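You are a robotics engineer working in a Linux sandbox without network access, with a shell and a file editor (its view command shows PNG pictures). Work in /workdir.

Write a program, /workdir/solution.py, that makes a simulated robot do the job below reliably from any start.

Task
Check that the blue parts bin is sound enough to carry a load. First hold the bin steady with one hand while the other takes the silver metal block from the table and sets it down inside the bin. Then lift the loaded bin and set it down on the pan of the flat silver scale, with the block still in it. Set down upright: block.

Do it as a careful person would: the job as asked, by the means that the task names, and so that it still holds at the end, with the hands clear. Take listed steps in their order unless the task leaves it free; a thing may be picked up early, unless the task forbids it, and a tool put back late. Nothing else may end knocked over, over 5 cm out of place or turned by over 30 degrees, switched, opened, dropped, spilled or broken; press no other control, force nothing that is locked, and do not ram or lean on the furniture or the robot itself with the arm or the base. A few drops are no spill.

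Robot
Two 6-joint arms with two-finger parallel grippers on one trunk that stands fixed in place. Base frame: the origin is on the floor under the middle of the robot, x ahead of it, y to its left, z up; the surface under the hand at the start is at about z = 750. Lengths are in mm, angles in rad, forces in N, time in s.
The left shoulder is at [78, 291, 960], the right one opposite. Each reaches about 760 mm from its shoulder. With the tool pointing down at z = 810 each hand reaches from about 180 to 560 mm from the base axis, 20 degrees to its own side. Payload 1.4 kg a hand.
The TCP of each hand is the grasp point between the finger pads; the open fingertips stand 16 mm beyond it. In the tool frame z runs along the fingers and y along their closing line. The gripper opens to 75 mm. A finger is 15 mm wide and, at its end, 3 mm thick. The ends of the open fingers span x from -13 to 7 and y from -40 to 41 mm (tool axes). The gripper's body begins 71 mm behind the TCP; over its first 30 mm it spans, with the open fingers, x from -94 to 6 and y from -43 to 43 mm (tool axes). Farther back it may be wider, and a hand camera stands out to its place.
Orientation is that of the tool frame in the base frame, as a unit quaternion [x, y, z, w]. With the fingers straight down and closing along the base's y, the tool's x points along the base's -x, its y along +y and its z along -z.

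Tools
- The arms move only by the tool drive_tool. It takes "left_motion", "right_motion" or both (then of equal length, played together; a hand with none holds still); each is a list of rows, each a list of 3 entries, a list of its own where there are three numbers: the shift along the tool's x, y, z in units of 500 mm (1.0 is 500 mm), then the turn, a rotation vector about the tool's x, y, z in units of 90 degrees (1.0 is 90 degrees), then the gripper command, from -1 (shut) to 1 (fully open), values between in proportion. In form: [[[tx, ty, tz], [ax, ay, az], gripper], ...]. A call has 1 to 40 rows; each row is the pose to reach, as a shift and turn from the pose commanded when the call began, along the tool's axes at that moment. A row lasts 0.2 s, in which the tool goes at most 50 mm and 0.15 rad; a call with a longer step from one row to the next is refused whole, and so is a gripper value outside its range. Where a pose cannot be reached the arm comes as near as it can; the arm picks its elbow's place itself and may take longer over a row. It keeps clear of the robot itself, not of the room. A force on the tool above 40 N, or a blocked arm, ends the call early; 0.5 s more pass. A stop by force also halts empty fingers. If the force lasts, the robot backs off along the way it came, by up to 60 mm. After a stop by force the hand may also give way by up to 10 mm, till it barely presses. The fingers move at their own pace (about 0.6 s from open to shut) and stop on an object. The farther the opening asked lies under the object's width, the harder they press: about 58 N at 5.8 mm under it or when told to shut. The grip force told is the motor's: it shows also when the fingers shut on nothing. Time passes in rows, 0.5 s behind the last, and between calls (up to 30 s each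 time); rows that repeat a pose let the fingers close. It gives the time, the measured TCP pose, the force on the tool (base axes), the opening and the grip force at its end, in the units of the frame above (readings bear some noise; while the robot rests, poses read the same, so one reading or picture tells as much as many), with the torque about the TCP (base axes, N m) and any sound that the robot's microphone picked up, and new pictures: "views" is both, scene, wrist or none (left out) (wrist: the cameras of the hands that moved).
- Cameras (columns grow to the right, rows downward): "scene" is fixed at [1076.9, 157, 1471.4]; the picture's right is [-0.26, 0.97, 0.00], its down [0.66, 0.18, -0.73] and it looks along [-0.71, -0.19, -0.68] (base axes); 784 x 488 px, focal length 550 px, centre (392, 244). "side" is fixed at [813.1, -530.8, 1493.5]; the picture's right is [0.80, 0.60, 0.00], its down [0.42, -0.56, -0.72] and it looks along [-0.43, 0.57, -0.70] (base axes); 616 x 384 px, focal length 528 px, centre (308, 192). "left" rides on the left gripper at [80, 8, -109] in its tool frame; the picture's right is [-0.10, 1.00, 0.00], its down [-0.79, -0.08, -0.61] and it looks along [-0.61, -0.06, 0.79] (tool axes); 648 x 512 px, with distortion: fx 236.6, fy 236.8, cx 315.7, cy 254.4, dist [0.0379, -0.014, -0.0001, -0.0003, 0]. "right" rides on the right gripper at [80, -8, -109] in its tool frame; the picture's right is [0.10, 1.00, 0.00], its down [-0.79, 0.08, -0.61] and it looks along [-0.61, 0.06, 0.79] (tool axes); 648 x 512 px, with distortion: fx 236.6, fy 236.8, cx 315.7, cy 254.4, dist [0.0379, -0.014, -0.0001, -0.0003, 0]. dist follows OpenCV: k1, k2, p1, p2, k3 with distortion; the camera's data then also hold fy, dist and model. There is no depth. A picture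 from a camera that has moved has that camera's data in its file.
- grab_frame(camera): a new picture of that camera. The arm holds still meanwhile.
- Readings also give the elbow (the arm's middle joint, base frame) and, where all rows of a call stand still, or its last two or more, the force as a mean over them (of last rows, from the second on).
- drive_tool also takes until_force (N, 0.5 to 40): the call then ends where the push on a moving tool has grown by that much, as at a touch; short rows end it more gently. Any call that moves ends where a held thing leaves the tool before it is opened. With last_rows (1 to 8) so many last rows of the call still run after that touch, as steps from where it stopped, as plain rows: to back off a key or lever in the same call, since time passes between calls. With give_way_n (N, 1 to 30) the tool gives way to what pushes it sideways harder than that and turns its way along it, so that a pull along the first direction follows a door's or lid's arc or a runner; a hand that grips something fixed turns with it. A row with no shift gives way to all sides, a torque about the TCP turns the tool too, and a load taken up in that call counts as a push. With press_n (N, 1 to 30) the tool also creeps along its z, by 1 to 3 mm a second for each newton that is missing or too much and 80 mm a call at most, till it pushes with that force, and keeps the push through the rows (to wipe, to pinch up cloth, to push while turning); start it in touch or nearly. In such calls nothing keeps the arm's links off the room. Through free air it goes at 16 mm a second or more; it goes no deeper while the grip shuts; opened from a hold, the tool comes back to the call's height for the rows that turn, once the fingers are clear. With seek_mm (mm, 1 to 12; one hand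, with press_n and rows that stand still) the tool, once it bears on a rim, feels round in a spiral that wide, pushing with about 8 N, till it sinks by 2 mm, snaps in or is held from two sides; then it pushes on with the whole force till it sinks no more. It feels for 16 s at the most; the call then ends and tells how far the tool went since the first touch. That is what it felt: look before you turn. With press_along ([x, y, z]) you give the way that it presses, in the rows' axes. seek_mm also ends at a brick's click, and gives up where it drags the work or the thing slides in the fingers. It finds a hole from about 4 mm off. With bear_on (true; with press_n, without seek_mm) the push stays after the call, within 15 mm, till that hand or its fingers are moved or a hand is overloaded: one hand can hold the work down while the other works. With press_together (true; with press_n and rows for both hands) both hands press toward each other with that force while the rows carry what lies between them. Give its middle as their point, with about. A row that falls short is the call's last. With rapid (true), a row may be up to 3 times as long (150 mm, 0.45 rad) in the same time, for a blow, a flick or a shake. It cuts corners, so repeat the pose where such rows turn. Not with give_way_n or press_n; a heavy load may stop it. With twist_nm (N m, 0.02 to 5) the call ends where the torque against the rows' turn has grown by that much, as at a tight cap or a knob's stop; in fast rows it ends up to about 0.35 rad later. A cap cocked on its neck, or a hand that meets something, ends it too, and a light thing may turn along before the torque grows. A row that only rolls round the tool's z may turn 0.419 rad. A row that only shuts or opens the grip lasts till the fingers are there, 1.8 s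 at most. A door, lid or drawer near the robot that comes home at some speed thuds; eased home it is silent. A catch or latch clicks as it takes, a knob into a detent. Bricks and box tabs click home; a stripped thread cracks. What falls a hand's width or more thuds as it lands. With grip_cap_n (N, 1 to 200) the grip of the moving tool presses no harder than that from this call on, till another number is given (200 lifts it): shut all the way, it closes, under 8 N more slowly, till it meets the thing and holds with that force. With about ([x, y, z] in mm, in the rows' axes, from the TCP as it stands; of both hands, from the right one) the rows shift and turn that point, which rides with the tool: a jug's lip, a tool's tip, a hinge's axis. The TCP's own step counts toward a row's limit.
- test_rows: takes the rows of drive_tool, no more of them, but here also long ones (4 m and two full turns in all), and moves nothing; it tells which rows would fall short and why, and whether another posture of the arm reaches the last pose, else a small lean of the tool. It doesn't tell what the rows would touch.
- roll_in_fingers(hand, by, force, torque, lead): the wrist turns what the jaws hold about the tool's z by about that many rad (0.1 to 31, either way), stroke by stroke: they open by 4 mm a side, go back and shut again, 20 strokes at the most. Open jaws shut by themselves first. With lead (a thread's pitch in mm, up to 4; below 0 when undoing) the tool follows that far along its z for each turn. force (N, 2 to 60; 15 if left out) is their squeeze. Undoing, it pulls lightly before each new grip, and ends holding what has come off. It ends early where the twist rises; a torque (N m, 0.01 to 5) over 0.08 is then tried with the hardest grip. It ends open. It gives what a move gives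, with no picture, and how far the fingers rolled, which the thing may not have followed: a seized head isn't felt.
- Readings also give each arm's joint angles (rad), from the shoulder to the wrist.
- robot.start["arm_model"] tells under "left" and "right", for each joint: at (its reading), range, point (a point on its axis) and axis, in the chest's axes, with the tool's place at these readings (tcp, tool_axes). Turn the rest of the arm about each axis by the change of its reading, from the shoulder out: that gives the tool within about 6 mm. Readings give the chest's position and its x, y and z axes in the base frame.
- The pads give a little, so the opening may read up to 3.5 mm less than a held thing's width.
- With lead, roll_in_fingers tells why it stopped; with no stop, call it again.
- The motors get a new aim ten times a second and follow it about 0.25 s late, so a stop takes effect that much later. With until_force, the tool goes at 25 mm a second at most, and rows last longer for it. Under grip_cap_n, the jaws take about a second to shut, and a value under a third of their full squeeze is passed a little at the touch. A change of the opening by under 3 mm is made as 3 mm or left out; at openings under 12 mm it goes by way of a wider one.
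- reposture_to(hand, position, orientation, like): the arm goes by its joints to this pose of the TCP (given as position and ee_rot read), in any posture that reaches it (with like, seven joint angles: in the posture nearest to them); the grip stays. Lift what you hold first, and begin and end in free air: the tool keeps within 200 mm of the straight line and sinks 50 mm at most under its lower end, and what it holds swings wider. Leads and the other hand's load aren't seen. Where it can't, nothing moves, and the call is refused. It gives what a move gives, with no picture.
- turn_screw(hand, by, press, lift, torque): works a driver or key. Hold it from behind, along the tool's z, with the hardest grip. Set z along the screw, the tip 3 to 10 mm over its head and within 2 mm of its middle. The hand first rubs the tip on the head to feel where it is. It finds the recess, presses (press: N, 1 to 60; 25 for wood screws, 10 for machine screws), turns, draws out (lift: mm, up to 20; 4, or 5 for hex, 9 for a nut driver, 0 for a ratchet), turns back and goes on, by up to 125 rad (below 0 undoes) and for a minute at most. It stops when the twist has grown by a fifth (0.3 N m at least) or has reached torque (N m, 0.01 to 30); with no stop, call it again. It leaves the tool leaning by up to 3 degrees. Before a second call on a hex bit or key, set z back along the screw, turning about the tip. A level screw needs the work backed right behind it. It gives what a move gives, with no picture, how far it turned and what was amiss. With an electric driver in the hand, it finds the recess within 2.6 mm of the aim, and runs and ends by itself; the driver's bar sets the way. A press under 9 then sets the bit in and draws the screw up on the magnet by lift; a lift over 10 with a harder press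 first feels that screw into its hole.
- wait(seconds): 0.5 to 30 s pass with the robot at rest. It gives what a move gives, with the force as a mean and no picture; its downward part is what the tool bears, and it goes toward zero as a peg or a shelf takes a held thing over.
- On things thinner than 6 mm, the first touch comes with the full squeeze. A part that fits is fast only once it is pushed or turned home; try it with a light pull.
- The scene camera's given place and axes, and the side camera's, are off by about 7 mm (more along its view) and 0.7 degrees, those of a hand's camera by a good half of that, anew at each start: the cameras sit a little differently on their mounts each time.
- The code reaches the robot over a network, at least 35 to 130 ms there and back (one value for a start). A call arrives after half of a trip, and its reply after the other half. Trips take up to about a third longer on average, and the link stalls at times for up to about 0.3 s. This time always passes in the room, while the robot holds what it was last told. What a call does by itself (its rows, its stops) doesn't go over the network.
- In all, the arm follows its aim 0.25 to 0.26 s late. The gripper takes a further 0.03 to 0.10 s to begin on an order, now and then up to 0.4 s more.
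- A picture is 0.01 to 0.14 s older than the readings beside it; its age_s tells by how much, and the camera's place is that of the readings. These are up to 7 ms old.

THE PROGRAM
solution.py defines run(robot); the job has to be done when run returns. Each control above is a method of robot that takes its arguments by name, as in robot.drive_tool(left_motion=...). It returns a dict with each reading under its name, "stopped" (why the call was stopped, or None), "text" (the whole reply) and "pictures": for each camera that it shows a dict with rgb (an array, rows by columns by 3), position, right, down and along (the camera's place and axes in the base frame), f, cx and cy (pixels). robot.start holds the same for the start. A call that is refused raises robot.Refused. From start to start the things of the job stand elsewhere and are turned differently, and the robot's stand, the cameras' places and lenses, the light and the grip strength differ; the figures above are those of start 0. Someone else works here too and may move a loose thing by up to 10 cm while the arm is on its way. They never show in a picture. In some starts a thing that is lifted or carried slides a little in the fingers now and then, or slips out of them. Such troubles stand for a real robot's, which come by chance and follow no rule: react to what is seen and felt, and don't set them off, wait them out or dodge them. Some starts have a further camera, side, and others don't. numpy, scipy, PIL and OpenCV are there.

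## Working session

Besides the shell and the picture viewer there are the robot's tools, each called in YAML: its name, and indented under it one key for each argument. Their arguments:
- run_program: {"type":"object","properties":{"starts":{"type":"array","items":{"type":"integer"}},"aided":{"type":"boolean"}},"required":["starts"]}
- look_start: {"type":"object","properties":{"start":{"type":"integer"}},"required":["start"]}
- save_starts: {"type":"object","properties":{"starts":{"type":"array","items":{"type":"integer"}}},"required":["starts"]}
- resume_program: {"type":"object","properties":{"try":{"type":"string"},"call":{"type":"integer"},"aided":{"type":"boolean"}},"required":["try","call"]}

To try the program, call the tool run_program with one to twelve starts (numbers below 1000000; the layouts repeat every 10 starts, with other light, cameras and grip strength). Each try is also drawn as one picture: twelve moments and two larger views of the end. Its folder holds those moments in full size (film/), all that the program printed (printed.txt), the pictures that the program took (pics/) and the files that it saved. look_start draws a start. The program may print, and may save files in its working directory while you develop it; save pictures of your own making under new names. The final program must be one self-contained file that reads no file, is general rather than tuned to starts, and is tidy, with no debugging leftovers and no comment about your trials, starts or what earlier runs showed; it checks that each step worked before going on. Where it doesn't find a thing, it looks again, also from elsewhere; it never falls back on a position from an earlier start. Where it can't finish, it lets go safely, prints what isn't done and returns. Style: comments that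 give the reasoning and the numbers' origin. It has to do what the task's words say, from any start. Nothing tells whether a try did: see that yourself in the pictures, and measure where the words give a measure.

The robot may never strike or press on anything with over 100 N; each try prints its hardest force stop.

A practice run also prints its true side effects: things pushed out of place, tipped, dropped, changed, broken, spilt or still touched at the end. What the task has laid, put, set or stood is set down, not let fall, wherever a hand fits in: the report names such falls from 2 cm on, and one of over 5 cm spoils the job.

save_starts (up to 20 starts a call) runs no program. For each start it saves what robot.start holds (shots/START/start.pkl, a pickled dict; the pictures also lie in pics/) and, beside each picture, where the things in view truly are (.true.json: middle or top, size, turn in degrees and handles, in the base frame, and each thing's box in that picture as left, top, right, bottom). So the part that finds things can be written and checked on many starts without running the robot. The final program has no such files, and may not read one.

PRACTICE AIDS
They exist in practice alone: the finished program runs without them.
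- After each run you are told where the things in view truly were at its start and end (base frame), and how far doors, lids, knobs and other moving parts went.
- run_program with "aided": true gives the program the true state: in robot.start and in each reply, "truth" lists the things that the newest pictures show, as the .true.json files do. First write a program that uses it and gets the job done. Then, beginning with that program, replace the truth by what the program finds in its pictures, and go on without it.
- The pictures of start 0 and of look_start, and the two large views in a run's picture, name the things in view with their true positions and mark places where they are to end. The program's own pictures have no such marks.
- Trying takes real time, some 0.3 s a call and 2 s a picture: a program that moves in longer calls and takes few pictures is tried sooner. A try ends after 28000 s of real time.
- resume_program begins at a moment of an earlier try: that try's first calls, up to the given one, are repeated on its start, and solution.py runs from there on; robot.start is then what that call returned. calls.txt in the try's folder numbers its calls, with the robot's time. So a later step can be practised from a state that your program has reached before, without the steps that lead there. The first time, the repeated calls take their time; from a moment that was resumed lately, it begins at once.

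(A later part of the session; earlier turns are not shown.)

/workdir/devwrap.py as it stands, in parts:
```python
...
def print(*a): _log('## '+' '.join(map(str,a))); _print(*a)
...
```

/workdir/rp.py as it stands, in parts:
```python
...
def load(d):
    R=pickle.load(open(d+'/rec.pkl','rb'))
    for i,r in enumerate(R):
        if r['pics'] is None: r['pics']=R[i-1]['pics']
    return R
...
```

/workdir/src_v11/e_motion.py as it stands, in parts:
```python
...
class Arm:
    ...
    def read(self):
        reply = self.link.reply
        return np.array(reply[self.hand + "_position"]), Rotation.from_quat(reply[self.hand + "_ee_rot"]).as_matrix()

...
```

View /workdir/v/o.png

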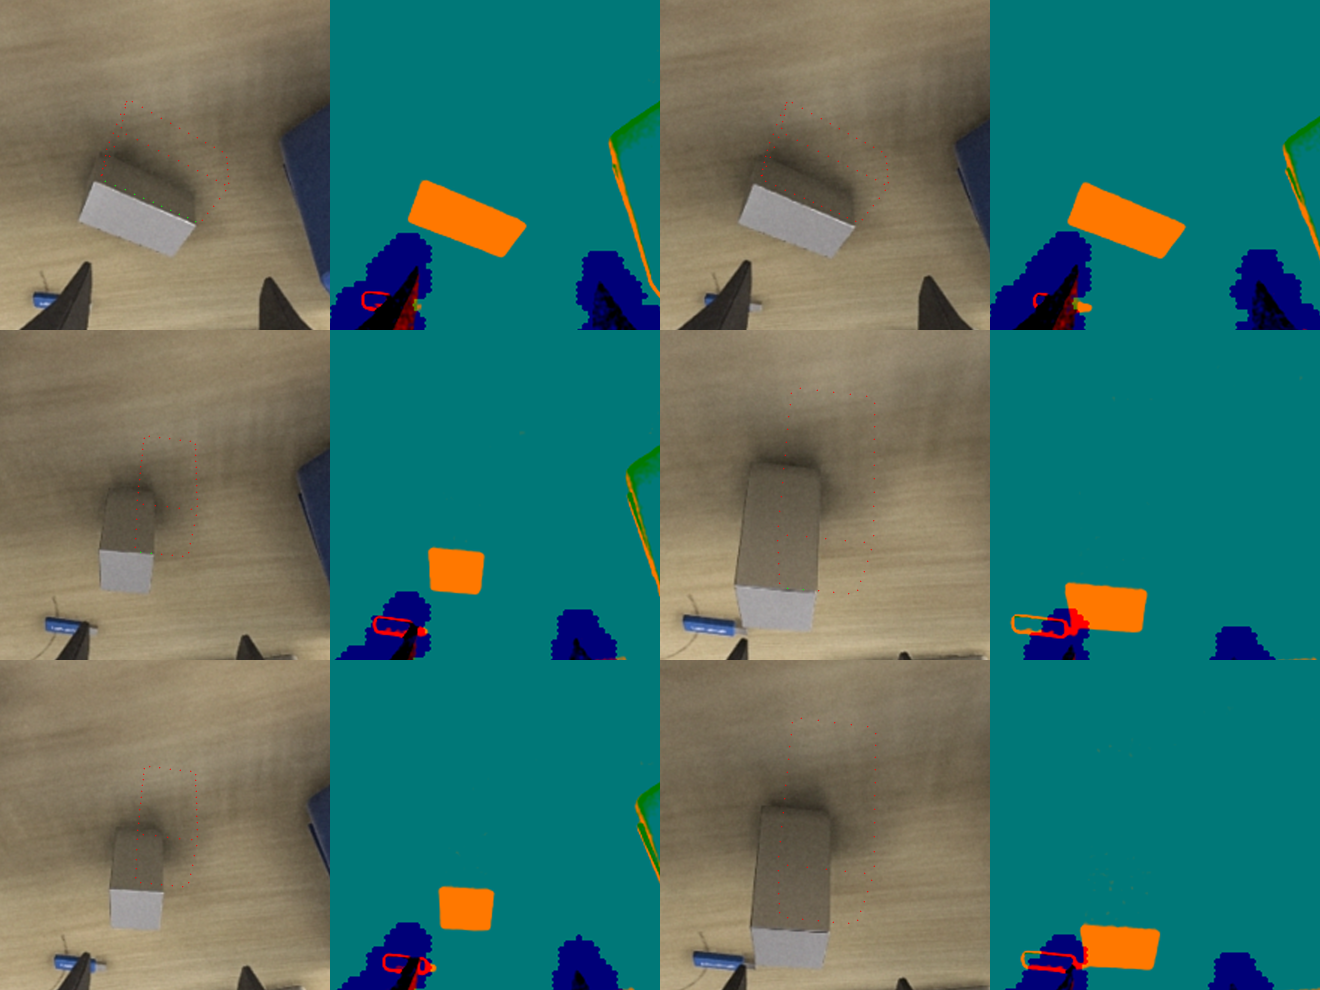

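```bash
cd /workdir && cat tr.py; python3 - <<'E'
import pickle,numpy as np
from scipy.spatial.transform import Rotation as Ro
np.set_printoptions(precision=1,suppress=True,linewidth=200)
TR,A=pickle.load(open('runs/054_start74/trace.pkl','rb'))
for n,h,k,r,e in TR:
    if 73<=n<=108:
        p=np.array(r[h+'_position']); a=A.get(n)
        print(n,h,k,round(r['time_s']),p,'aim',None if a is None else a[0],'z',Ro.from_quat(r[h+'_ee_rot']).as_matrix()[:,2]*10,'F',r[h+'_contact_force'],'T',r[h+'_wrist_torque'],'op',r[h+'_opening'],np.array(r[h+'_joint angles']),'elb',np.array(r[h+'_elbow']))
E
ls runs/054_start74/film runs/054_start74/pics | head -60
```

```text
from rp import *
d=sys.argv[1]; lo,hi=int(sys.argv[2]),int(sys.argv[3])
TR,AIM=pickle.load(open(d+'/trace.pkl','rb')); R=load(d)
for n,h,rows,r,e in TR:
    if not lo<=n<=hi: continue
    read=np.array(r[h+'_position']),Rotation.from_quat(r[h+'_ee_rot']).as_matrix()
    aim=AIM.get(n)
    s=f"{n} {h[0]} r{rows} read {read[0].round().astype(int).tolist()}"
    if aim: s+=f" aim-read {(aim[0]-read[0]).round().astype(int).tolist()} {np.degrees(turn_vector(aim[1]@read[1].T)).round().astype(int).tolist()}"
    rec=[x for x in R if x['n']>=n and x['grips'][h] is not None and x['holder']==h]
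    if rec and r[h+'_opening']<6:
        b=compose(corrected(read,e,read[0]),inverse(rec[0]['grips'][h]))
        z=to_world(b,BIN_WALLS[0])[:,2]-750
        s+=f" bin {P(b)} feet {z.round().astype(int).tolist()}"
    s+=f" F{np.round(r[h+'_contact_force']).astype(int).tolist()} q{np.round(r[h+'_joint angles'],2).tolist()[2:]}"
    print(s.replace(', ',','))
73 right 9 95 [ 323.8 -183.1  771.1] aim [ 321.4 -186.   767.5] z [ -0.7  -0.1 -10. ] F [0.5, 0.9, 3.6] T [0.0, 0.07, -0.01] op 65.8 [0.4 0.6 0.  2.  0.6 1.6 0.2] elb [ 213.9 -240.  1180.9]
74 right 2 96 [ 320.7 -185.5  767.6] aim [ 319.  -188.8  764.5] z [ -0.8  -0.2 -10. ] F [-0.6, -0.7, 0.9] T [0.02, 0.06, -0.05] op 65.8 [0.4 0.6 0.  2.  0.6 1.6 0.2] elb [ 214.9 -240.  1180.1]
75 right 5 98 [ 320.5 -186.2  767.5] aim [ 319.  -188.8  764.5] z [ -0.8  -0.2 -10. ] F [-0.5, 0.2, 1.5] T [-0.01, -0.05, -0.01] op 35.8 [0.4 0.6 0.  2.  0.6 1.6 0.2] elb [ 214.9 -240.  1180.1]
76 right 5 100 [ 315.6 -188.8  810.3] aim [ 319.2 -188.1  819.1] z [-1.  -0.3 -9.9] F [0.3, 0.2, -5.1] T [0.03, 0.02, -0.06] op 35.8 [0.4 0.5 0.  2.  0.8 1.6 0.2] elb [ 193.1 -249.1 1194.1]
77 right 3 101 [ 321.4 -185.4  821.7] aim [ 324.3 -184.8  830.9] z [ -0.8  -0.2 -10. ] F [0.6, 0.6, -4.9] T [0.05, -0.03, 0.0] op 35.8 [0.4 0.5 0.  1.9 0.8 1.6 0.2] elb [ 187.9 -250.  1196. ]
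79 right 40 110 [ 336.3 -238.8  827.2] aim [ 340.6 -242.1  833.4] z [ -0.8  -0.5 -10. ] F [2.7, 1.7, -2.7] T [0.02, 0.06, -0.06] op 35.8 [ 0.4  0.3  0.   2.1  0.8  1.6 -1.4] elb [ 157.  -261.1 1210.1]
81 right 5 112 [ 339.1 -242.3  787.8] aim [ 342.5 -244.9  790.2] z [ -0.6  -0.7 -10. ] F [-1.8, -0.3, -0.8] T [0.07, 0.08, 0.01] op 35.8 [ 0.4  0.4  0.   2.2  0.6  1.6 -1.4] elb [ 179.9 -252.  1200.9]
82 right 7 114 [ 341.8 -242.7  785.3] aim [ 341.6 -244.3  772.4] z [ -0.5  -0.8 -10. ] F [-3.5, -0.1, 10.5] T [0.46, 0.02, 0.08] op 35.6 [ 0.4  0.4  0.   2.2  0.6  1.6 -1.4] elb [ 180.8 -251.1 1200. ]
83 right 3 115 [ 341.4 -242.   785.3] aim [ 338.2 -241.6  760. ] z [-0.5 -0.9 -9.9] F [-3.3, -0.4, 19.3] T [0.69, 0.19, 0.13] op 35.6 [ 0.4  0.4  0.   2.2  0.6  1.6 -1.4] elb [ 181.9 -249.9 1198.9]
84 right 7 117 [ 332.6 -243.   792.1] aim [ 338.2 -241.6  799.3] z [-0.9 -0.8 -9.9] F [-0.1, 0.6, -4.4] T [-0.08, -0.03, -0.02] op 35.6 [ 0.4  0.4  0.   2.1  0.7  1.6 -1.4] elb [ 178.1 -252.1 1201.1]
85 right 6 118 [ 340.4 -239.6  822.9] aim [ 347.  -240.6  831.7] z [ -0.6  -0.7 -10. ] F [0.9, -0.3, -4.6] T [0.06, 0.02, -0.02] op 35.6 [ 0.4  0.3  0.   2.1  0.8  1.6 -1.4] elb [ 159.  -259.2 1208.9]
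86 right 40 127 [ 335.7 -213.1  829.7] aim [ 328.8 -189.3  833.3] z [-0.8 -0.7 -9.9] F [-1.5, -1.2, -2.4] T [-0.04, 0.0, 0.06] op 35.6 [ 0.4  0.5  0.   1.9  0.9  1.6 -0.5] elb [ 185.1 -247.1 1196.9]
87 right 38 135 [ 329.8 -189.2  830.2] aim None z [-1.  -0.4 -9.9] F [0.0, 0.5, -2.4] T [-0.02, 0.01, 0.03] op 35.6 [0.4 0.5 0.  1.9 0.9 1.6 0.2] elb [ 195.  -248.9 1193.1]
88 right 3 137 [ 323.8 -189.2  826.9] aim [ 321.2 -188.4  827.7] z [-1.3 -0.4 -9.9] F [-4.0, -2.5, -1.1] T [-0.05, 0.02, 0.1] op 35.6 [0.4 0.5 0.  1.9 0.9 1.6 0.2] elb [ 196.1 -249.1 1192. ]
89 right 8 139 [ 323.  -187.3  796.3] aim [ 319.6 -187.5  784.8] z [-1.3 -0.3 -9.9] F [0.0, -0.9, 6.5] T [0.03, 0.13, -0.06] op 35.6 [0.4 0.6 0.  1.9 0.8 1.6 0.2] elb [ 212.1 -242.9 1183. ]
90 right 3 140 [ 325.7 -186.8  791.8] aim [ 318.8 -188.5  772.5] z [-1.3 -0.3 -9.9] F [-0.7, -0.7, 12.0] T [0.14, 0.02, -0.05] op 35.6 [0.4 0.6 0.  1.9 0.8 1.6 0.2] elb [ 214.9 -242.1 1180.1]
91 right 3 141 [ 325.8 -187.   791.8] aim [ 315.3 -190.   764.7] z [-1.4 -0.3 -9.9] F [0.5, -0.1, 17.6] T [0.18, -0.66, -0.05] op 35.6 [0.4 0.6 0.  1.9 0.8 1.6 0.2] elb [ 216.1 -242.  1180.1]
92 right 3 142 [ 325.2 -187.   791.6] aim [ 311.7 -191.3  757. ] z [-1.4 -0.3 -9.9] F [4.0, 1.0, 22.0] T [0.15, -0.55, -0.01] op 35.6 [0.4 0.6 0.  1.9 0.8 1.6 0.2] elb [ 216.1 -242.  1180.1]
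93 right 8 145 [ 321.7 -188.4  788.6] aim [ 308.7 -192.6  735.4] z [-1.5 -0.4 -9.9] F [2.2, -0.5, 34.8] T [0.01, -0.61, -0.02] op 35.6 [0.4 0.6 0.  1.9 0.8 1.6 0.2] elb [ 217.9 -241.1 1178.1]
94 right 6 147 [ 325.8 -186.6  791.8] aim [ 322.2 -188.3  760. ] z [-1.4 -0.3 -9.9] F [-1.6, -0.9, 19.9] T [0.13, -0.72, -0.01] op 35.6 [0.4 0.6 0.  1.9 0.8 1.6 0.2] elb [ 215.8 -242.1 1180.1]
95 right 3 148 [ 325.7 -186.6  791.8] aim [ 322.2 -188.3  752.2] z [-1.4 -0.3 -9.9] F [-0.8, -1.0, 24.2] T [0.08, -0.62, -0.02] op 35.6 [0.4 0.6 0.  1.9 0.8 1.6 0.2] elb [ 215.8 -242.1 1180.1]
96 right 3 149 [ 325.6 -186.7  791.3] aim [ 322.3 -188.3  744.5] z [-1.5 -0.3 -9.9] F [-1.8, -1.8, 28.3] T [0.3, -0.93, -0.03] op 35.6 [0.4 0.6 0.  1.9 0.8 1.5 0.2] elb [ 218.1 -240.9 1178. ]
97 right 0 150 [ 324.4 -186.9  789.2] aim [ 322.5 -188.1  737.2] z [-1.6 -0.4 -9.9] F [-2.2, -1.7, 31.6] T [0.29, -0.9, -0.04] op 35.6 [0.4 0.6 0.  1.9 0.8 1.6 0.2] elb [ 219.9 -239.8 1177. ]
98 right 7 151 [ 313.1 -191.3  794.8] aim [ 324.  -187.8  718. ] z [-2.  -0.5 -9.8] F [-0.4, -0.2, 4.3] T [0.08, -0.29, -0.03] op 35.6 [0.4 0.6 0.  1.9 0.9 1.5 0.2] elb [ 218.8 -241.2 1176.7]
99 right 0 152 [ 311.8 -191.9  795.6] aim [ 313.1 -191.3  794.8] z [-2.1 -0.5 -9.8] F [1.0, -0.6, -0.5] T [-0.02, -0.06, 0.02] op 35.6 [0.4 0.6 0.  1.9 0.9 1.5 0.2] elb [ 218.9 -241.  1177.9]
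100 right 5 154 [ 310.8 -192.1  792.3] aim [ 312.6 -191.4  783.2] z [-1.6 -0.3 -9.9] F [2.5, 0.5, 5.8] T [0.02, -0.04, 0.0] op 35.6 [0.4 0.6 0.  2.  0.8 1.5 0.2] elb [ 208.9 -244.8 1184. ]
101 right 3 155 [ 310.6 -192.3  791.8] aim [ 313.2 -191.3  774.9] z [-1.4 -0.3 -9.9] F [4.0, -0.9, 11.3] T [0.05, 0.21, 0.04] op 35.6 [0.4 0.5 0.  2.  0.8 1.6 0.2] elb [ 207.1 -245.  1186.1]
102 right 3 156 [ 310.6 -192.1  791.8] aim [ 313.9 -191.1  767.2] z [-1.4 -0.3 -9.9] F [1.8, -1.7, 16.2] T [0.13, 0.07, 0.04] op 35.6 [0.4 0.5 0.  2.  0.8 1.6 0.2] elb [ 207.1 -245.  1186.1]
103 right 3 158 [ 310.7 -192.1  791.8] aim [ 314.7 -191.   759.4] z [-1.4 -0.3 -9.9] F [-1.9, -3.2, 21.4] T [0.36, -0.45, 0.0] op 35.6 [0.4 0.5 0.  2.  0.8 1.6 0.2] elb [ 207.1 -245.  1186.1]
104 right 8 160 [ 309.4 -192.4  789.4] aim [ 315.3 -190.9  737.6] z [-1.6 -0.4 -9.9] F [-2.9, -3.3, 34.2] T [0.5, -1.02, -0.03] op 35.6 [0.4 0.6 0.  2.  0.8 1.6 0.2] elb [ 211. -243. 1183.]
105 right 5 161 [ 310.9 -192.   791.8] aim [ 311.3 -192.   760. ] z [-1.5 -0.4 -9.9] F [0.1, -0.8, 22.1] T [0.28, -0.77, 0.01] op 35.6 [0.4 0.6 0.  2.  0.8 1.6 0.2] elb [ 209. -244. 1184.]
106 right 5 163 [ 309.7 -192.3  769.5] aim [ 311.3 -192.   760. ] z [-1.6 -0.4 -9.9] F [3.4, -0.2, 6.0] T [0.19, -0.04, -0.06] op 51.5 [0.4 0.6 0.  2.  0.7 1.5 0.2] elb [ 221.9 -240.1 1175. ]
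107 right 12 166 [ 307.7 -193.9  907.5] aim [ 309.7 -192.3  911.5] z [-1.7 -0.4 -9.8] F [-0.4, -1.4, -2.3] T [0.03, -0.04, 0.0] op 51.5 [0.4 0.4 0.  1.7 1.2 1.5 0.2] elb [ 165.1 -261.  1207.1]
108 right 14 170 [ 335.1 -312.5 1003.5] aim [ 335.9 -312.5 1005.5] z [ 4.2  3.9 -8.2] F [-0.7, 2.0, -2.0] T [-0.08, 0.02, -0.02] op 74.5 [-0.2 -0.2  0.   2.   1.   1.1 -0.8] elb [  22. -291. 1217.]
runs/054_start74/film:
00_0s.png
01_469s.png
02_588s.png
03_700s.png
04_789s.png
05_825s.png
06_865s.png
07_899s.png
08_937s.png
09_975s.png
10_984s.png
11_1010s.png

runs/054_start74/pics:
000_left.json
000_left.png
000_right.json
000_right.png
000_scene.json
000_scene.png
000_side.json
000_side.png
005_scene.json
005_scene.png
006_side.json
006_side.png
007_left.json
007_left.png
009_scene.json
009_scene.png
010_side.json
010_side.png
011_left.json
011_left.png
015_scene.json
015_scene.png
016_side.json
016_side.png
017_right.json
017_right.png
019_scene.json
019_scene.png
020_side.json
020_side.png
021_right.json
021_right.png
023_scene.json
023_scene.png
024_side.json
024_side.png
025_right.json
025_right.png
040_scene.json
040_scene.png
041_side.json
041_side.png
042_right.json
042_right.png
044_scene.json
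```

```bash
cd /workdir && python3 - <<'E'
import glob,re
n=0
for f in sorted(glob.glob('runs/*/log.txt')):
    L=open(f).read().split('\n'); last=None; prev=''
    for l in L:
        m=re.match(r'(\d+) (\d+)s watch_block (\S+) \((\S+) (\S+) (\S+) y\S+ t(\d+)\) \[(\S+) (\S+) (\S+) y\S+ t(\d+)\] grip (.*)',l)
        if m:
            n+=1; t=int(m[11]); dt=min(t,abs(t-90),abs(t-180)); dz=int(m[10])-int(m[6])
            if dt>=7 or abs(dz)>9: print(f[5:-8],l[:150])
print(n)
E
grep -h "STOP.*left the tool" runs/*/log.txt | cut -c1-45 | sort | uniq -c | sort -k1 -n -r | head -20
```

```text
006_start2 127 196s watch_block 0.76 (394 -225 818 y41 t9) [389 -213 820 y40 t14] grip [ 4.7  8.8 18.1] 25
006_start2 194 305s watch_block 0.59 (365 -133 820 y60 t7) [379 -132 819 y-30 t173] grip [3.8 8.8 8.6] 50
007_start19 68 114s watch_block 0.67 (360 -249 823 y140 t1) [362 -248 808 y-40 t3] grip [ 4.3  6.2 13.5] 59
010_start16 27 48s watch_block 0.72 (513 -40 925 y-55 t17) [507 -44 922 y127 t15] grip [ 1.4  0.6 50.8] 33
017_start30 29 46s watch_block 0.77 (525 -49 933 y-29 t8) [528 -48 929 y60 t10] grip [ 0.9  3.3 22.9] 34
018_start22 72 102s watch_block 0.68 (361 -229 832 y1 t15) [358 -227 836 y0 t14] grip [-0.7  1.8 26.2] 16
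020_start44 36 58s watch_block 0.63 (508 -79 945 y137 t1) [509 -87 926 y48 t5] grip [-2.5  0.1 24.8] 23
020_start48 28 42s watch_block 0.66 (323 -154 929 y8 t6) [325 -148 929 y-84 t10] grip [-6.2  1.7 35.9] 19
027_start67 155 208s watch_block 0.71 (418 -328 814 y-169 t95) [421 -324 812 y88 t99] grip [ -1.1 -15.1 -11.3] 119
042_start133 48 122s watch_block 0.68 (333 -325 818 y78 t108) [338 -321 810 y84 t100] grip [-9.8  1.5 -3.9] 108
054_start70 191 285s watch_block 0.68 (360 -269 821 y40 t0) [364 -273 833 y129 t1] grip [ 1.6  9.9 11.4] 58
213
      9   STOP(rep) stopped (left hand): the held thi
      9   STOP stopped in row 8 (right hand): the hel
      6   STOP stopped in row 5 (right hand): the hel
      5   STOP stopped in row 9 (right hand): the hel
      3   STOP stopped in row 6 (right hand): the hel
      3   STOP stopped in row 4 (right hand): the hel
      2   STOP stopped in row 7 (right hand): the hel
      2   STOP stopped in row 12 (right hand): the he
      1   STOP stopped in row 8 (left hand): the held
      1   STOP stopped in row 6 (left hand): the held
      1   STOP stopped in row 5 (left hand): the held
      1   STOP stopped in row 3 (left hand): the held
      1   STOP stopped in row 23 (right hand): the he
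      1   STOP stopped in row 10 (right hand): the he
```

```bash
cd /workdir && cat src/c_plan.py
```

```text
# ---------------------------------------------------------------- planning

WALL_OPENING = 44.0   # fingers this far apart go over the wall: 20 mm spare a side
WALL_DEPTH = 24.0     # TCP under the rim; deeper, the leaning hand's body would meet the rim
WALL_RISE = 65.0      # from here above the grip the fingertips are 30 mm clear of the rim
CARRY_HEIGHT = 52.0   # bin's foot over the table: 31 mm over the tare button
BLOCK_OPENING = 66.0  # 15 mm spare a side
LOOSE_OPENING = 52.0  # to let go of the block between the bin's walls
BLOCK_DEPTH = 14.0    # TCP under the block's top: the whole pads bear, the body stays over the rim
OVER_RIM = 24.0       # the carried block's foot passes this high over the rim
BLOCK_RISE = BIN_HEIGHT + OVER_RIM
LOW_RISE = 35.0       # enough for a block that stays away from the bin
WIPE = 60.0           # a block that touches the trunk's plate is free to take this much farther out
REGRIP_COST = 8.0     # of a hold that will not do for carrying as well
DETOUR_COST = 30.0    # of setting the block down elsewhere first
CAMERA = np.array([80.0, 0.0, -109.0])  # on the hand, tool frame
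BEST_SIGHT = 0.25     # off the tool's z: the picture begins at -0.16 rad, the fingertips come in at 0.57
# A free hand waits here, out of the other's way, with its camera on bin and scale.
PARK = {hand: (np.array([330.0, side * 310.0, 1010.0]), tool_axes(-side * 0.7, 0.7))
        for hand, side in (("left", 1), ("right", -1))}


def by_cost(cost, poses, most=None):
    """(cost, pose) of those among arrays of poses that are possible, best first."""
    return [(cost[k], (poses[0][k], poses[1][k])) for k in np.argsort(cost)[:most] if np.isfinite(cost[k])]


def loader_for(scale):
    """The hand that is meant to load the block: the one on the scale's side will hold and carry."""
    return "right" if scale[0][1] > 0 else "left"


def tare_clearance(scale, places, axes):
    """Gap between the tare button and the foot of the bin, for arrays of bin poses."""
    button = ((to_world(scale, TARE) - places)[:, None] @ axes)[:, 0, :2]
    return box_distance(button, 0, BIN_FOOT) - TARE_RADIUS


def plan_goal(hand, grip, bin_pose, scale):
    """Cost and pose of the best place on the pan for a bin held at grip (tool pose in the bin's frame).

    The bin is longer than the pan, and would cover the tare button in most headings;
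    so it is turned, and shifted off the pan's middle as little as the button and the reach allow.
    """
    shifts = np.arange(-42.0, 43.0, 6.0)
    dx, dy, swing = combinations(shifts, shifts, np.arange(-120, 121, 7.5) * DEG)
    places = to_world(scale, PAN + np.c_[dx, dy, 0 * dx])
    axes = yawed(yaw_of(bin_pose) + swing)
    cost = (np.hypot(dx, dy) / 25) ** 2 + 3 * shortfall(tare_clearance(scale, places, axes), 32, 17) + 0.2 * swing**2
    keep = np.isfinite(cost)
    places, axes, cost = places[keep], axes[keep], cost[keep]
    tool = places + axes @ grip[0], axes @ grip[1]
    # The loaded arm sags, so its command has to reach higher than the tool gets.
    slack = np.minimum(posture(hand, *tool)[0], posture(hand, tool[0] + 45 * UP, tool[1])[0])
    cost = cost + 3 * shortfall(slack, 35, 8)
    best = cost.argmin()
    return cost[best], (places[best], axes[best])


def plan_leg(hand, grip, here, goal, scale, is_bare):
    """The bin's pose after the next 75 mm or so of its way to goal.

    The way may bend once, to keep the bin from over its neighbours and from over
    the tare button: it would press that if it were to slip.
    """
    # Here a pose is x, y and the turn from here; 100 mm count as much as 1 rad.
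    end = np.r_[(goal[0] - here[0])[:2], 100 * turn_vector(goal[1] @ here[1].T)[2]]
    offsets = np.transpose(combinations(*[np.arange(-100.0, 101.0, 25.0)] * 3))
    bends, shares = end / 2 + offsets, np.linspace(0, 1, 7)[1:, None, None]
    way = np.concatenate([shares * bends, bends + shares * (end - bends)]).reshape(-1, 3)
    places, axes = here[0] + way * [1, 1, 0], yawed(way[:, 2] / 100) @ here[1]
    rim = np.array([bin_point(*np.roll([side, along], k), 0)
                    for k in (0, 1) for side in (-1.1, 1.1) for along in np.linspace(-1, 1, 5)])
    clutter = 1 - is_bare((places[:, None] + rim @ axes.transpose(0, 2, 1)) * [1, 1, 0] + TABLE_Z * UP).mean(1)
    button = np.clip(1 - tare_clearance(scale, places, axes) / 17, 0, 1)
    slack = posture(hand, places + axes @ grip[0] + 30 * UP, axes @ grip[1])[0]  # the command is above the sagging tool
    risk = (6 * button + 10 * clutter + np.clip(5 - slack / 4, 0, None) ** 2).reshape(2, len(shares), -1).mean(1)
    lengths = np.linalg.norm([bends, end - bends], axis=2)
    bend_cost = np.where(offsets.any(1), np.where(lengths[0] > 25, 20, np.inf), 0)  # a bend has to be worth it
    best = ((lengths * (1 + risk)).sum(0) + bend_cost).argmin()
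    leg = bends[best] if offsets[best].any() else end
    leg = leg / np.ceil(np.linalg.norm(leg) / 80)
    return here[0] + leg * [1, 1, 0], yawed(leg[2] / 100) @ here[1]


def plan_grips(hand, bin_pose, block, failed):
    """Grips on the bin's side walls, as (cost, tool pose in the bin's frame), best first.

    The hand leans in the plane of the wall: the scale is beyond the reach of one that points down.
    """
    side, way, back, tilt = combinations([-1, 1], [-1, 1], [-30.0, 0.0, 18.0, 30.0, 42.0, 60.0],
                                         np.array([0, 20, 35, 45, 52, 58, 64]) * DEG)
    wall = np.interp(BIN_HEIGHT - WALL_DEPTH, [0, BIN_HEIGHT], [BIN_FOOT[0], BIN_TOP[0]]) - BIN_WALL / 2
    places = np.c_[side * wall, -way * back, np.full(len(side), BIN_HEIGHT - WALL_DEPTH)]
    axes = tool_axes(way * np.pi / 2, tilt)
    room = Room(bin_pose, block, balls_at(OTHER[hand], PARK[OTHER[hand]], FULL_OPENING), failed=failed)
    tool = to_world(bin_pose, places), bin_pose[1] @ axes
    slack, clearance = room.check_lift(hand, *tool, WALL_OPENING, WALL_RISE)
    # The inner finger must not shut on the post or the ledge at the wall's end; its back is 7 mm from the TCP.
    end = BIN_TOP[1] - BIN_WALL - BIN_LEDGE * (way < 0) - back - WALL_DEPTH * np.tan(tilt) - 7 / np.cos(tilt)
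    # Away from the middle the load twists the wall between the pads.
    cost = 2 * shortfall(slack, 35, 8) + 2 * shortfall(clearance, 12, 3) + 2 * shortfall(end, 32, 16) + (back / 45) ** 2
    return by_cost(cost + 0.5 * tilt**2 + room.repeat_cost(hand, *tool), (places, axes))


def plan_carries(bin_pose, block, scale, failed):
    """Grips of both hands, as (cost, hand, grip, cost of carrying to the pan by it)."""
    return [(cost, hand, grip, plan_goal(hand, grip, bin_pose, scale)[0])
            for hand in OTHER for cost, grip in plan_grips(hand, bin_pose, block, failed)]


def plan_carry(bin_pose, block, scale, failed):
    """The hand and the grip that carry the bin to the pan best; None and None if there are none."""
    options = [(cost + carry, hand, grip) for cost, hand, grip, carry in plan_carries(bin_pose, block, scale, failed)
               if np.isfinite(carry)]
    return min(options, key=lambda option: option[0], default=[None] * 3)[1:]


def plan_picks(hand, block, room):
    """Grips on the block, as (cost, tool pose in the block's frame), best first.

    One that lies or stands on its head is taken by a hand that leans so far that it can give it a quarter turn.
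    """
    slants = np.array([45, 52, 58, 65, 78, 90, 102, 115, 122, 128, 135])
    tilts = np.array([-15, 0, 15, 25, 35, 45]) if is_upright(block) else np.r_[slants, -slants]
    quarter, tilt = combinations(np.arange(4), tilts * DEG)
    axes = tool_axes(quarter * np.pi / 2, tilt)
    # The TCP is off the middle towards the hand; across by 4 mm, to keep the fingertips off the ground.
    places = -np.sign(axes[:, :, 2].round(6)) * ([0, 0, BLOCK[2] - BLOCK_DEPTH] if is_upright(block) else [4, 4, 12])
    rise = BLOCK_RISE if is_upright(block) else LOW_RISE + 2 * BLOCK[0]
    tool = to_world(block, places), block[1] @ axes
    slack, clearance = room.check_lift(hand, *tool, BLOCK_OPENING, rise)
    cost = 2 * shortfall(slack, 35, 8) + 4 * shortfall(clearance, 25, 4)
    cost += room.clutter_cost(hand, *tool, BLOCK_OPENING) + room.repeat_cost(hand, *tool)
    return by_cost(cost + np.arccos(np.clip(-tool[1][:, 2, 2], -1, 1)) ** 2, (places, axes))


def spot_costs(hand, hold, places, axes, room):
    """What it costs to set the block down at arrays of poses; hold is the tool's pose in the block's frame."""
    tool = places + axes @ hold[0], axes @ hold[1]
    slack, clearance = room.check_lift(hand, *tool, LOOSE_OPENING, BLOCK_RISE)
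    # Stretched out with the block, the arm's command lies up to 25 mm farther out than the tool.
    return 4 * shortfall(slack, 50, 8) + 4 * shortfall(clearance, 25, 7) + room.clutter_cost(hand, *tool, LOOSE_OPENING)


def plan_spots(hand, hold, bin_pose, grip, room):
    """Upright block poses in the bin, as (cost, pose), best first."""
    x, y, yaw = combinations(np.arange(-24.0, 25.0, 12.0), np.arange(-66.0, 67.0, 22.0), np.arange(0, 360, 15) * DEG)
    places, axes = to_world(bin_pose, np.c_[x, y, np.full(len(x), BIN_FLOOR + BLOCK[2])]), bin_pose[1] @ yawed(yaw)
    # In line with the carrying hand and near to it, the block twists that grip least.
    twist = ((y - grip[0][1]) / 90) ** 2 + ((x - grip[0][0]) / 200) ** 2
    walls = shortfall(bin_distance(bin_pose, places) - np.hypot(*BLOCK[:2]), 28, 12)
    return by_cost(spot_costs(hand, hold, places, axes, room) + 2 * walls + twist, (places, axes), 12)


def block_way(block, spot, bin_pose):
    """The block's poses on its way: straight up, across, and over the spot. It rises over the rim only near the bin."""
    track = between(block, spot, np.linspace(0, 1, 12))[0]
    rise = BLOCK_RISE if ground_distance(bin_pose, track, BIN_TOP).min() < 65 else LOW_RISE
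    return [at_height(pose, TABLE_Z + rise + BLOCK[2]) for pose in (block, spot)]


def plan_transfer(hand, block, bin_pose, room, spots_for):
    """Cost, hold and spot of the best way for this hand to take the block to one of spots_for(hold)."""
    best = np.inf, None, None
    for pick_cost, hold in plan_picks(hand, block, room):
        if pick_cost >= best[0]:
            break
        for spot_cost, spot in spots_for(hold):
            if pick_cost + spot_cost >= best[0]:
                break
            way = [compose(pose, hold) for pose in block_way(block, spot, bin_pose)]
            if min(room.check_way(hand, way, 2 * BLOCK[0])) > 5:
                best = pick_cost + spot_cost, hold, spot
    return best


def plan_loading(hand, block, bin_pose, grip, room):
    """Cost, hold and spot for standing the block in the bin that the other hand holds at grip."""
    if not is_upright(block):
        return np.inf, None, None
    return plan_transfer(hand, block, bin_pose, room, lambda hold: plan_spots(hand, hold, bin_pose, grip, room))


def plan_hold(bin_pose, block, scale, failed):
    """Cost, hand and grip for holding the bin so that the other hand can load the block, or at least get at it."""
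    options = sorted(((cost + min(carry, REGRIP_COST), hand, grip) for cost, hand, grip, carry
                      in plan_carries(bin_pose, block, scale, failed)), key=lambda option: option[0])
    able = {hand: bool(plan_picks(OTHER[hand], block, Room(bin_pose))) for hand in OTHER}
    best = np.inf, None, None
    for cost, hand, grip in options:
        if cost + 1.5 >= best[0]:  # loading seldom costs less, so the rest cannot win
            break
        room = Room(bin_pose, other_arm=balls_at(hand, compose(bin_pose, grip), BIN_WALL), failed=failed)
        picks = able[hand] and plan_picks(OTHER[hand], block, room)
        if picks:
            cost += min(plan_loading(OTHER[hand], block, bin_pose, grip, room)[0], DETOUR_COST + picks[0][0])
            if cost < best[0]:
                best = cost, hand, grip
    return best


def plan_clearing(hand, loader, block, bin_pose, room):
    """Cost, hold and spot for taking the block to a place that is handy for the loader and has bare table around it.

    It is stood up there if one grip can do that. Else it is laid across the loader's arm,
    its top outwards, so that the wide range of the wrist's yaw can stand it up next.
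    """
    places = np.transpose(combinations(np.arange(150, 620, 30), np.arange(-480, 481, 30), [TABLE_Z]))
    around = np.transpose(combinations(*[np.arange(-60, 61, 10)] * 2, [0]))
    places = places[room.is_bare(places[:, None] + around[np.linalg.norm(around, axis=1) <= 60]).mean(1) > 0.97]
    out = (places - SWIVEL[loader])[:, :2]
    handy = np.linalg.norm(out, axis=1) - 290  # from the middle of the reach of a hand that points down
    place_cost = (np.linalg.norm(places - block[0], axis=1) / 200) ** 2 + (handy / 60) ** 2
    for roomy in ground_distance(bin_pose, places, BIN_TOP), box_distance(places, *TRUNK_BOXES[0]):
        place_cost += 3 * shortfall(roomy, 150, 70)
    index, yaw = combinations(np.argsort(place_cost)[:30], np.arange(0, 360, 20) * DEG)
    outwards = np.sign(SWIVEL[loader][1]) * np.sin(yaw - np.arctan2(out[index, 1], out[index, 0]))
    second_grip = 25 - 10 * outwards

    def spots_for(hold):
        ways = [(0, BLOCK[2], np.eye(3))]
        if not is_upright(block):
            up = -np.sign(hold[1][:, 2].round(6)) * [1, 1, 0]  # lying, the face towards the hand is up
            ways.append((second_grip, BLOCK[0], np.array([UP, np.cross(up, UP), up])))
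        spots = []
        for extra, height, axes in ways:
            poses = places[index] + height * UP, yawed(yaw) @ axes
            spots += by_cost(extra + place_cost[index] + spot_costs(hand, hold, *poses, room), poses, 12)
        return sorted(spots, key=lambda spot: spot[0])

    return plan_transfer(hand, block, bin_pose, room, spots_for)


def plan_wipe(hand, block, room):
    """Cost, tool pose (block's frame) and stroke for wiping a lying block from the trunk with shut fingertips.

    They start just over its upper face, behind the middle if there is room: nearer the front they would slip off.
    """
    heading, tilt, way, back = combinations(np.arange(-120, 121, 20) * DEG, np.arange(-36, 37, 12) * DEG,
                                            np.arange(-45, 46, 15) * DEG, [0.0, 5.0, 9.0])
    axes, ahead = tool_axes(heading, tilt), yawed(way)[:, :, 0]
    places = block[0] + (BLOCK[0] + 6) * UP - back[:, None] * ahead - FINGERTIP * axes[:, :, 2]
    slack, clearance = np.minimum(*(room.check_lift(hand, places + end * ahead, axes, 0, 55) for end in (0, WIPE)))
    around = np.transpose(combinations(*[np.arange(-40, 41, 10)] * 2, [-BLOCK[0]]))
    bare = room.is_bare((block[0] + WIPE * ahead)[:, None] + around).mean(1)  # where the block is to end
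    cost = 2 * shortfall(slack, 35, 8) + 3 * shortfall(clearance, 20, 4) + 4 * shortfall(bare, 1, 0.9)
    cost += tilt**2 + way**2 - back / 4 + room.repeat_cost(hand, places, axes)
    best = cost.argmin()
    return cost[best], compose(inverse(block), (places[best], axes[best])), WIPE * ahead[best]


def plan_shift(grips, bin_pose, block, scale, is_bare):
    """A hand and grip out of grips (cost, hand, grip), and the pose on bare table that it is to carry the bin to.

    That is clearly farther from the block or nearer to the loader, unless the bin has to come off the scale.
    All three are None if there is no such place.
    """
    level = standing(*bin_pose[0][:2], yaw_of(bin_pose))
    shifts = np.transpose(combinations(*[np.arange(-255.0, 256.0, 15.0)] * 2, [0]))
    foot = np.transpose(combinations(*(np.linspace(-half, half, 15) for half in BIN_FOOT + 15), [0]))
    foot = to_world(level, foot) + shifts[:, None]
    free = (is_bare(foot).mean(1) > 0.97) & (ground_distance(scale, foot, SCALE).min(1) > 10)
    roomy = [ground_distance(level, block[0] - share * shifts, BIN_TOP) for share in np.linspace(0, 1, 9)]
    if roomy[0][0] < -BLOCK[0] / 2:  # the block rides along
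        roomy = np.full_like(roomy, np.inf)
    free &= np.min(roomy, axis=0) >= np.minimum(roomy[0], 70)  # the bin must not pass over it
    # Beyond these distances from their shoulders the hands get in each other's way. Room round the block goes first.
    loader = loader_for(scale)
    far = sum(np.maximum(np.linalg.norm((level[0] + shifts - SWIVEL[hand])[:, :2], axis=1) - limit, 0) ** 2
              for hand, limit in ((OTHER[loader], 550), (loader, 490))) / np.where(roomy[0] < 80, 100, 50) ** 2
    cost = np.linalg.norm(shifts, axis=1) / 150 - np.minimum(roomy[-1], 180) / 40 + far
    free &= differ(bin_pose, level, 1, DEG) | (cost < cost[len(cost) // 2] - 0.3)
    best = np.inf, None, None, None
    for grip_cost, hand, grip in grips:
        place, axes = compose(level, grip)
        slack = [posture(hand, place + shifts + rise * UP, np.tile(axes, (len(shifts), 1, 1)))[0]
                 for rise in (0, CARRY_HEIGHT + 45)]
        total = np.where(free, grip_cost + cost + shortfall(np.min(slack, axis=0), 35, 8), np.inf)
        if total.min() < best[0]:
            best = total.min(), hand, grip, shifted(level, shifts[total.argmin()])
    return best[1:]


def plan_view(hand, target, side, room):
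    """Tool poses, as (cost, pose), whose camera sees target as nearly from the direction side as can be."""
    heading, tilt, aside, distance = combinations(np.arange(-150, 151, 30) * DEG, np.arange(-0.6, 1.0, 0.3),
                                                  [-0.6, 0.0, 0.6], [190.0, 250.0, 330.0])
    axes = tool_axes(heading, tilt)
    sight = np.einsum("nij,nj->ni", axes, np.c_[np.full(len(aside), -np.tan(BEST_SIGHT)), aside, np.ones(len(aside))])
    sight /= np.linalg.norm(sight, axis=1, keepdims=True)
    places = target - distance[:, None] * sight - axes @ CAMERA
    slack, clearance = room.check(hand, places, axes, FULL_OPENING)
    cost = 6 * (1 + sight @ side) + (distance / 400) ** 2 + shortfall(slack, 35, 10) + shortfall(clearance, 30, 20)
    cost += shortfall(places[:, 2] - TABLE_Z, 150, 120)  # over whatever else lies about
    if room.bin_pose is not None:
        cost[np.isfinite(bin_hits(room.bin_pose, target, -sight))] = np.inf
    return by_cost(cost, (places, axes), 10)


def plan_look(hand, tool, target, rise, next_rise, room, opening):
    """A tool pose this much higher, with a free way down to next_rise, whose camera has target clear of the fingers."""
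    behind = tool[1][:, 0] * [1, 1, 0] / np.linalg.norm(tool[1][:2, 0])
    options = []
    for back, upright in itertools.product(rise * np.array([-0.3, 0, 0.3, 0.6, 0.9]), (-0.5, -0.25, 0, 0.25, 0.5)):
        pose = tool[0] + rise * UP + back * behind, tool[1] @ turn([0, upright, 0])
        x, _, z = to_local(pose, target) - CAMERA
        slack, clearance = room.check_way(hand, [shifted(tool, next_rise * UP), pose], opening)
        cost = ((np.arctan2(-x, z) - BEST_SIGHT) / 0.3) ** 2 + max(0, 25 - slack) / 5 + max(0, 20 - clearance) / 3
        options.append((cost + (220 * upright / rise) ** 2 + (back / rise) ** 2 / 4, pose))
    return min(options, key=lambda option: option[0])[1]


def plan_route(hand, start, goal, room, opening):
    """Tool poses by which an empty hand gets to goal: directly, else higher up, else by way of its parking pose."""
    high = [at_height(pose, max(pose[0][2], PARK[hand][0][2])) for pose in (start, goal)]
    routes = [via + [goal] for via in ([], high[:1], high[1:], high, [PARK[hand]], [high[0], PARK[hand], high[1]])]
    margins = [min(*room.check_way(hand, [start] + route, opening), 20) - len(route) for route in routes]
    return routes[int(np.argmax(margins))] if max(margins) > -5 else None
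```

```bash
cd /workdir && cat > tr2.py <<'E'
import pickle,sys,numpy as np
from scipy.spatial.transform import Rotation as Ro
np.set_printoptions(precision=1,suppress=True,linewidth=200)
TR,A=pickle.load(open(sys.argv[1]+'/trace.pkl','rb')); ns=[int(a) for a in sys.argv[2:]]
for n,h,k,r,e in TR:
    if any(a<=n<=b for a,b in zip(ns[::2],ns[1::2])):
        p=np.array(r[h+'_position']); a=A.get(n); R=Ro.from_quat(r[h+'_ee_rot'])
        print(n,h[0],k,p.round(),'aim-read',None if a is None else ((a[0]-p).round(),np.degrees((Ro.from_matrix(a[1])*R.inv()).as_rotvec()).round()),'z',R.as_matrix()[:,2]*10,'F',np.round(r[h+'_contact_force']),'T',np.round(r[h+'_wrist_torque'],1),np.array(r[h+'_joint angles']),'err',e[:3])
E
python3 tr2.py runs/054_start70 149 156 168 170 183 185
```

```text
150 r 8 [ 378. -270.  834.] aim-read (array([-2.,  2., -4.]), array([1., 1., 0.])) z [-2.6  4.8 -8.4] F [-0.  1.  2.] T [-0.  0.  0.] [-0.2  0.8  0.   1.6  1.2  1.1  0.8] err [-3.7 -2.3 -3.1]
154 r 9 [ 375. -262.  802.] aim-read (array([ -5.,   7., -24.]), array([0., 1., 0.])) z [-2.5  5.  -8.3] F [-0. -5. 12.] T [-1.1 -1.4 -0.6] [-0.2  0.8  0.   1.7  1.1  1.1  0.8] err [-4.3 -1.8 -5.6]
155 r 12 [ 375. -260.  918.] aim-read (array([-0., -2.,  4.]), array([-0., -1., -0.])) z [-2.6  5.  -8.3] F [ 3. -0. -0.] T [ 0. -0.  0.] [-0.2  0.6  0.   1.5  1.4  1.1  0.8] err [-4.3 -1.8 -5.6]
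156 r 28 [ 335. -308. 1015.] aim-read (array([-1., -0.,  1.]), array([ 0., -1.,  0.])) z [ 4.7  4.2 -7.8] F [ 4. -0.  1.] T [-0.1  0.  -0.1] [-0.2 -0.3  0.   2.   1.   1.  -0.8] err [-4.3 -1.8 -5.6]
169 r 9 [ 374. -258.  806.] aim-read (array([ -4.,   3., -27.]), array([-0.,  0.,  0.])) z [-2.8  5.6 -7.8] F [-3. -2. 13.] T [-1.  -1.2 -0.6] [-0.2  0.9  0.   1.6  1.1  1.1  0.8] err [-4.1  5.3 -7. ]
170 r 12 [ 372. -258.  917.] aim-read (array([ 2., -0.,  6.]), array([-0., -1.,  0.])) z [-2.9  5.7 -7.7] F [-0. -1. -2.] T [ 0.  -0.1  0. ] [-0.2  0.7  0.   1.5  1.5  1.1  0.8] err [-4.1  5.3 -7. ]
184 r 9 [ 370. -254.  788.] aim-read (array([ -1.,  -0., -10.]), array([-0.,  0., -0.])) z [-2.5  4.8 -8.4] F [-1.  0.  4.] T [-0.2 -0.1  0. ] [-0.2  0.8  0.   1.7  1.   1.1  0.8] err [-3.8  4.9 -6.1]
185 r 5 [ 368. -254.  784.] aim-read (array([ 0., -1., -6.]), array([-1., -1.,  0.])) z [-2.6  4.9 -8.4] F [-1. -0.  2.] T [-0.1 -0.   0. ] [-0.2  0.8  0.   1.7  1.   1.1  0.8] err [-3.8  4.9 -6.1]
```

```bash
cd /workdir && export OMP_NUM_THREADS=1 OPENBLAS_NUM_THREADS=1 && python3 t79.py runs/054_start70 149 153 168 183
```

```text
149 joint 1.91 ['scene', 'side', 'right'] alone 0.95 (360 -246 768 y29 t90) [array([-3.2, -2.7, -3. , -1.6, -1.8,  1.9])] search 0.95 (359 -246 768 y-150 t0) | best edge 0.95 0 0 colour there 1.0 camera search 0.95 err [-3.1 -2.9  1.6 -1.2 -1.7  1.8] 9.0
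153 joint 1.53 ['scene', 'side', 'right'] alone 0.92 (360 -247 768 y29 t90) [array([-3.7, -2.2, -5.7, -1.7, -1.8,  1.9])] search 0.92 (359 -246 768 y-151 t0) | best edge 0.92 0 0 colour there 1.0 camera search 0.95 err [-3.7 -2.3 -3.1 -1.5 -1.7  1.9] 6.390788187738719
168 joint 1.37 ['scene', 'side', 'right'] alone 0.81 (361 -241 768 y29 t90) [array([-2.3,  3.8, -6.9, -0.8, -0.9,  2.3])] search 0.81 (359 -239 768 y-151 t0) | best edge 0.92 3 -3 colour there 1.0 camera search 0.94 err [-2.   3.6 -4.4 -0.5 -0.9  2.3] 6.346336932528148
183 joint 1.39 ['scene', 'side', 'right'] alone 0.81 (360 -241 768 y29 t90) [array([-2.1,  3.3, -6. , -0.6, -0.7,  2.1])] search 0.81 (358 -238 768 y-151 t0) | best edge 0.93 3 -3 colour there 1.0 camera search 0.94 err [-1.9  3.  -3.6 -0.3 -0.6  2.1] 6.322565817579676
```

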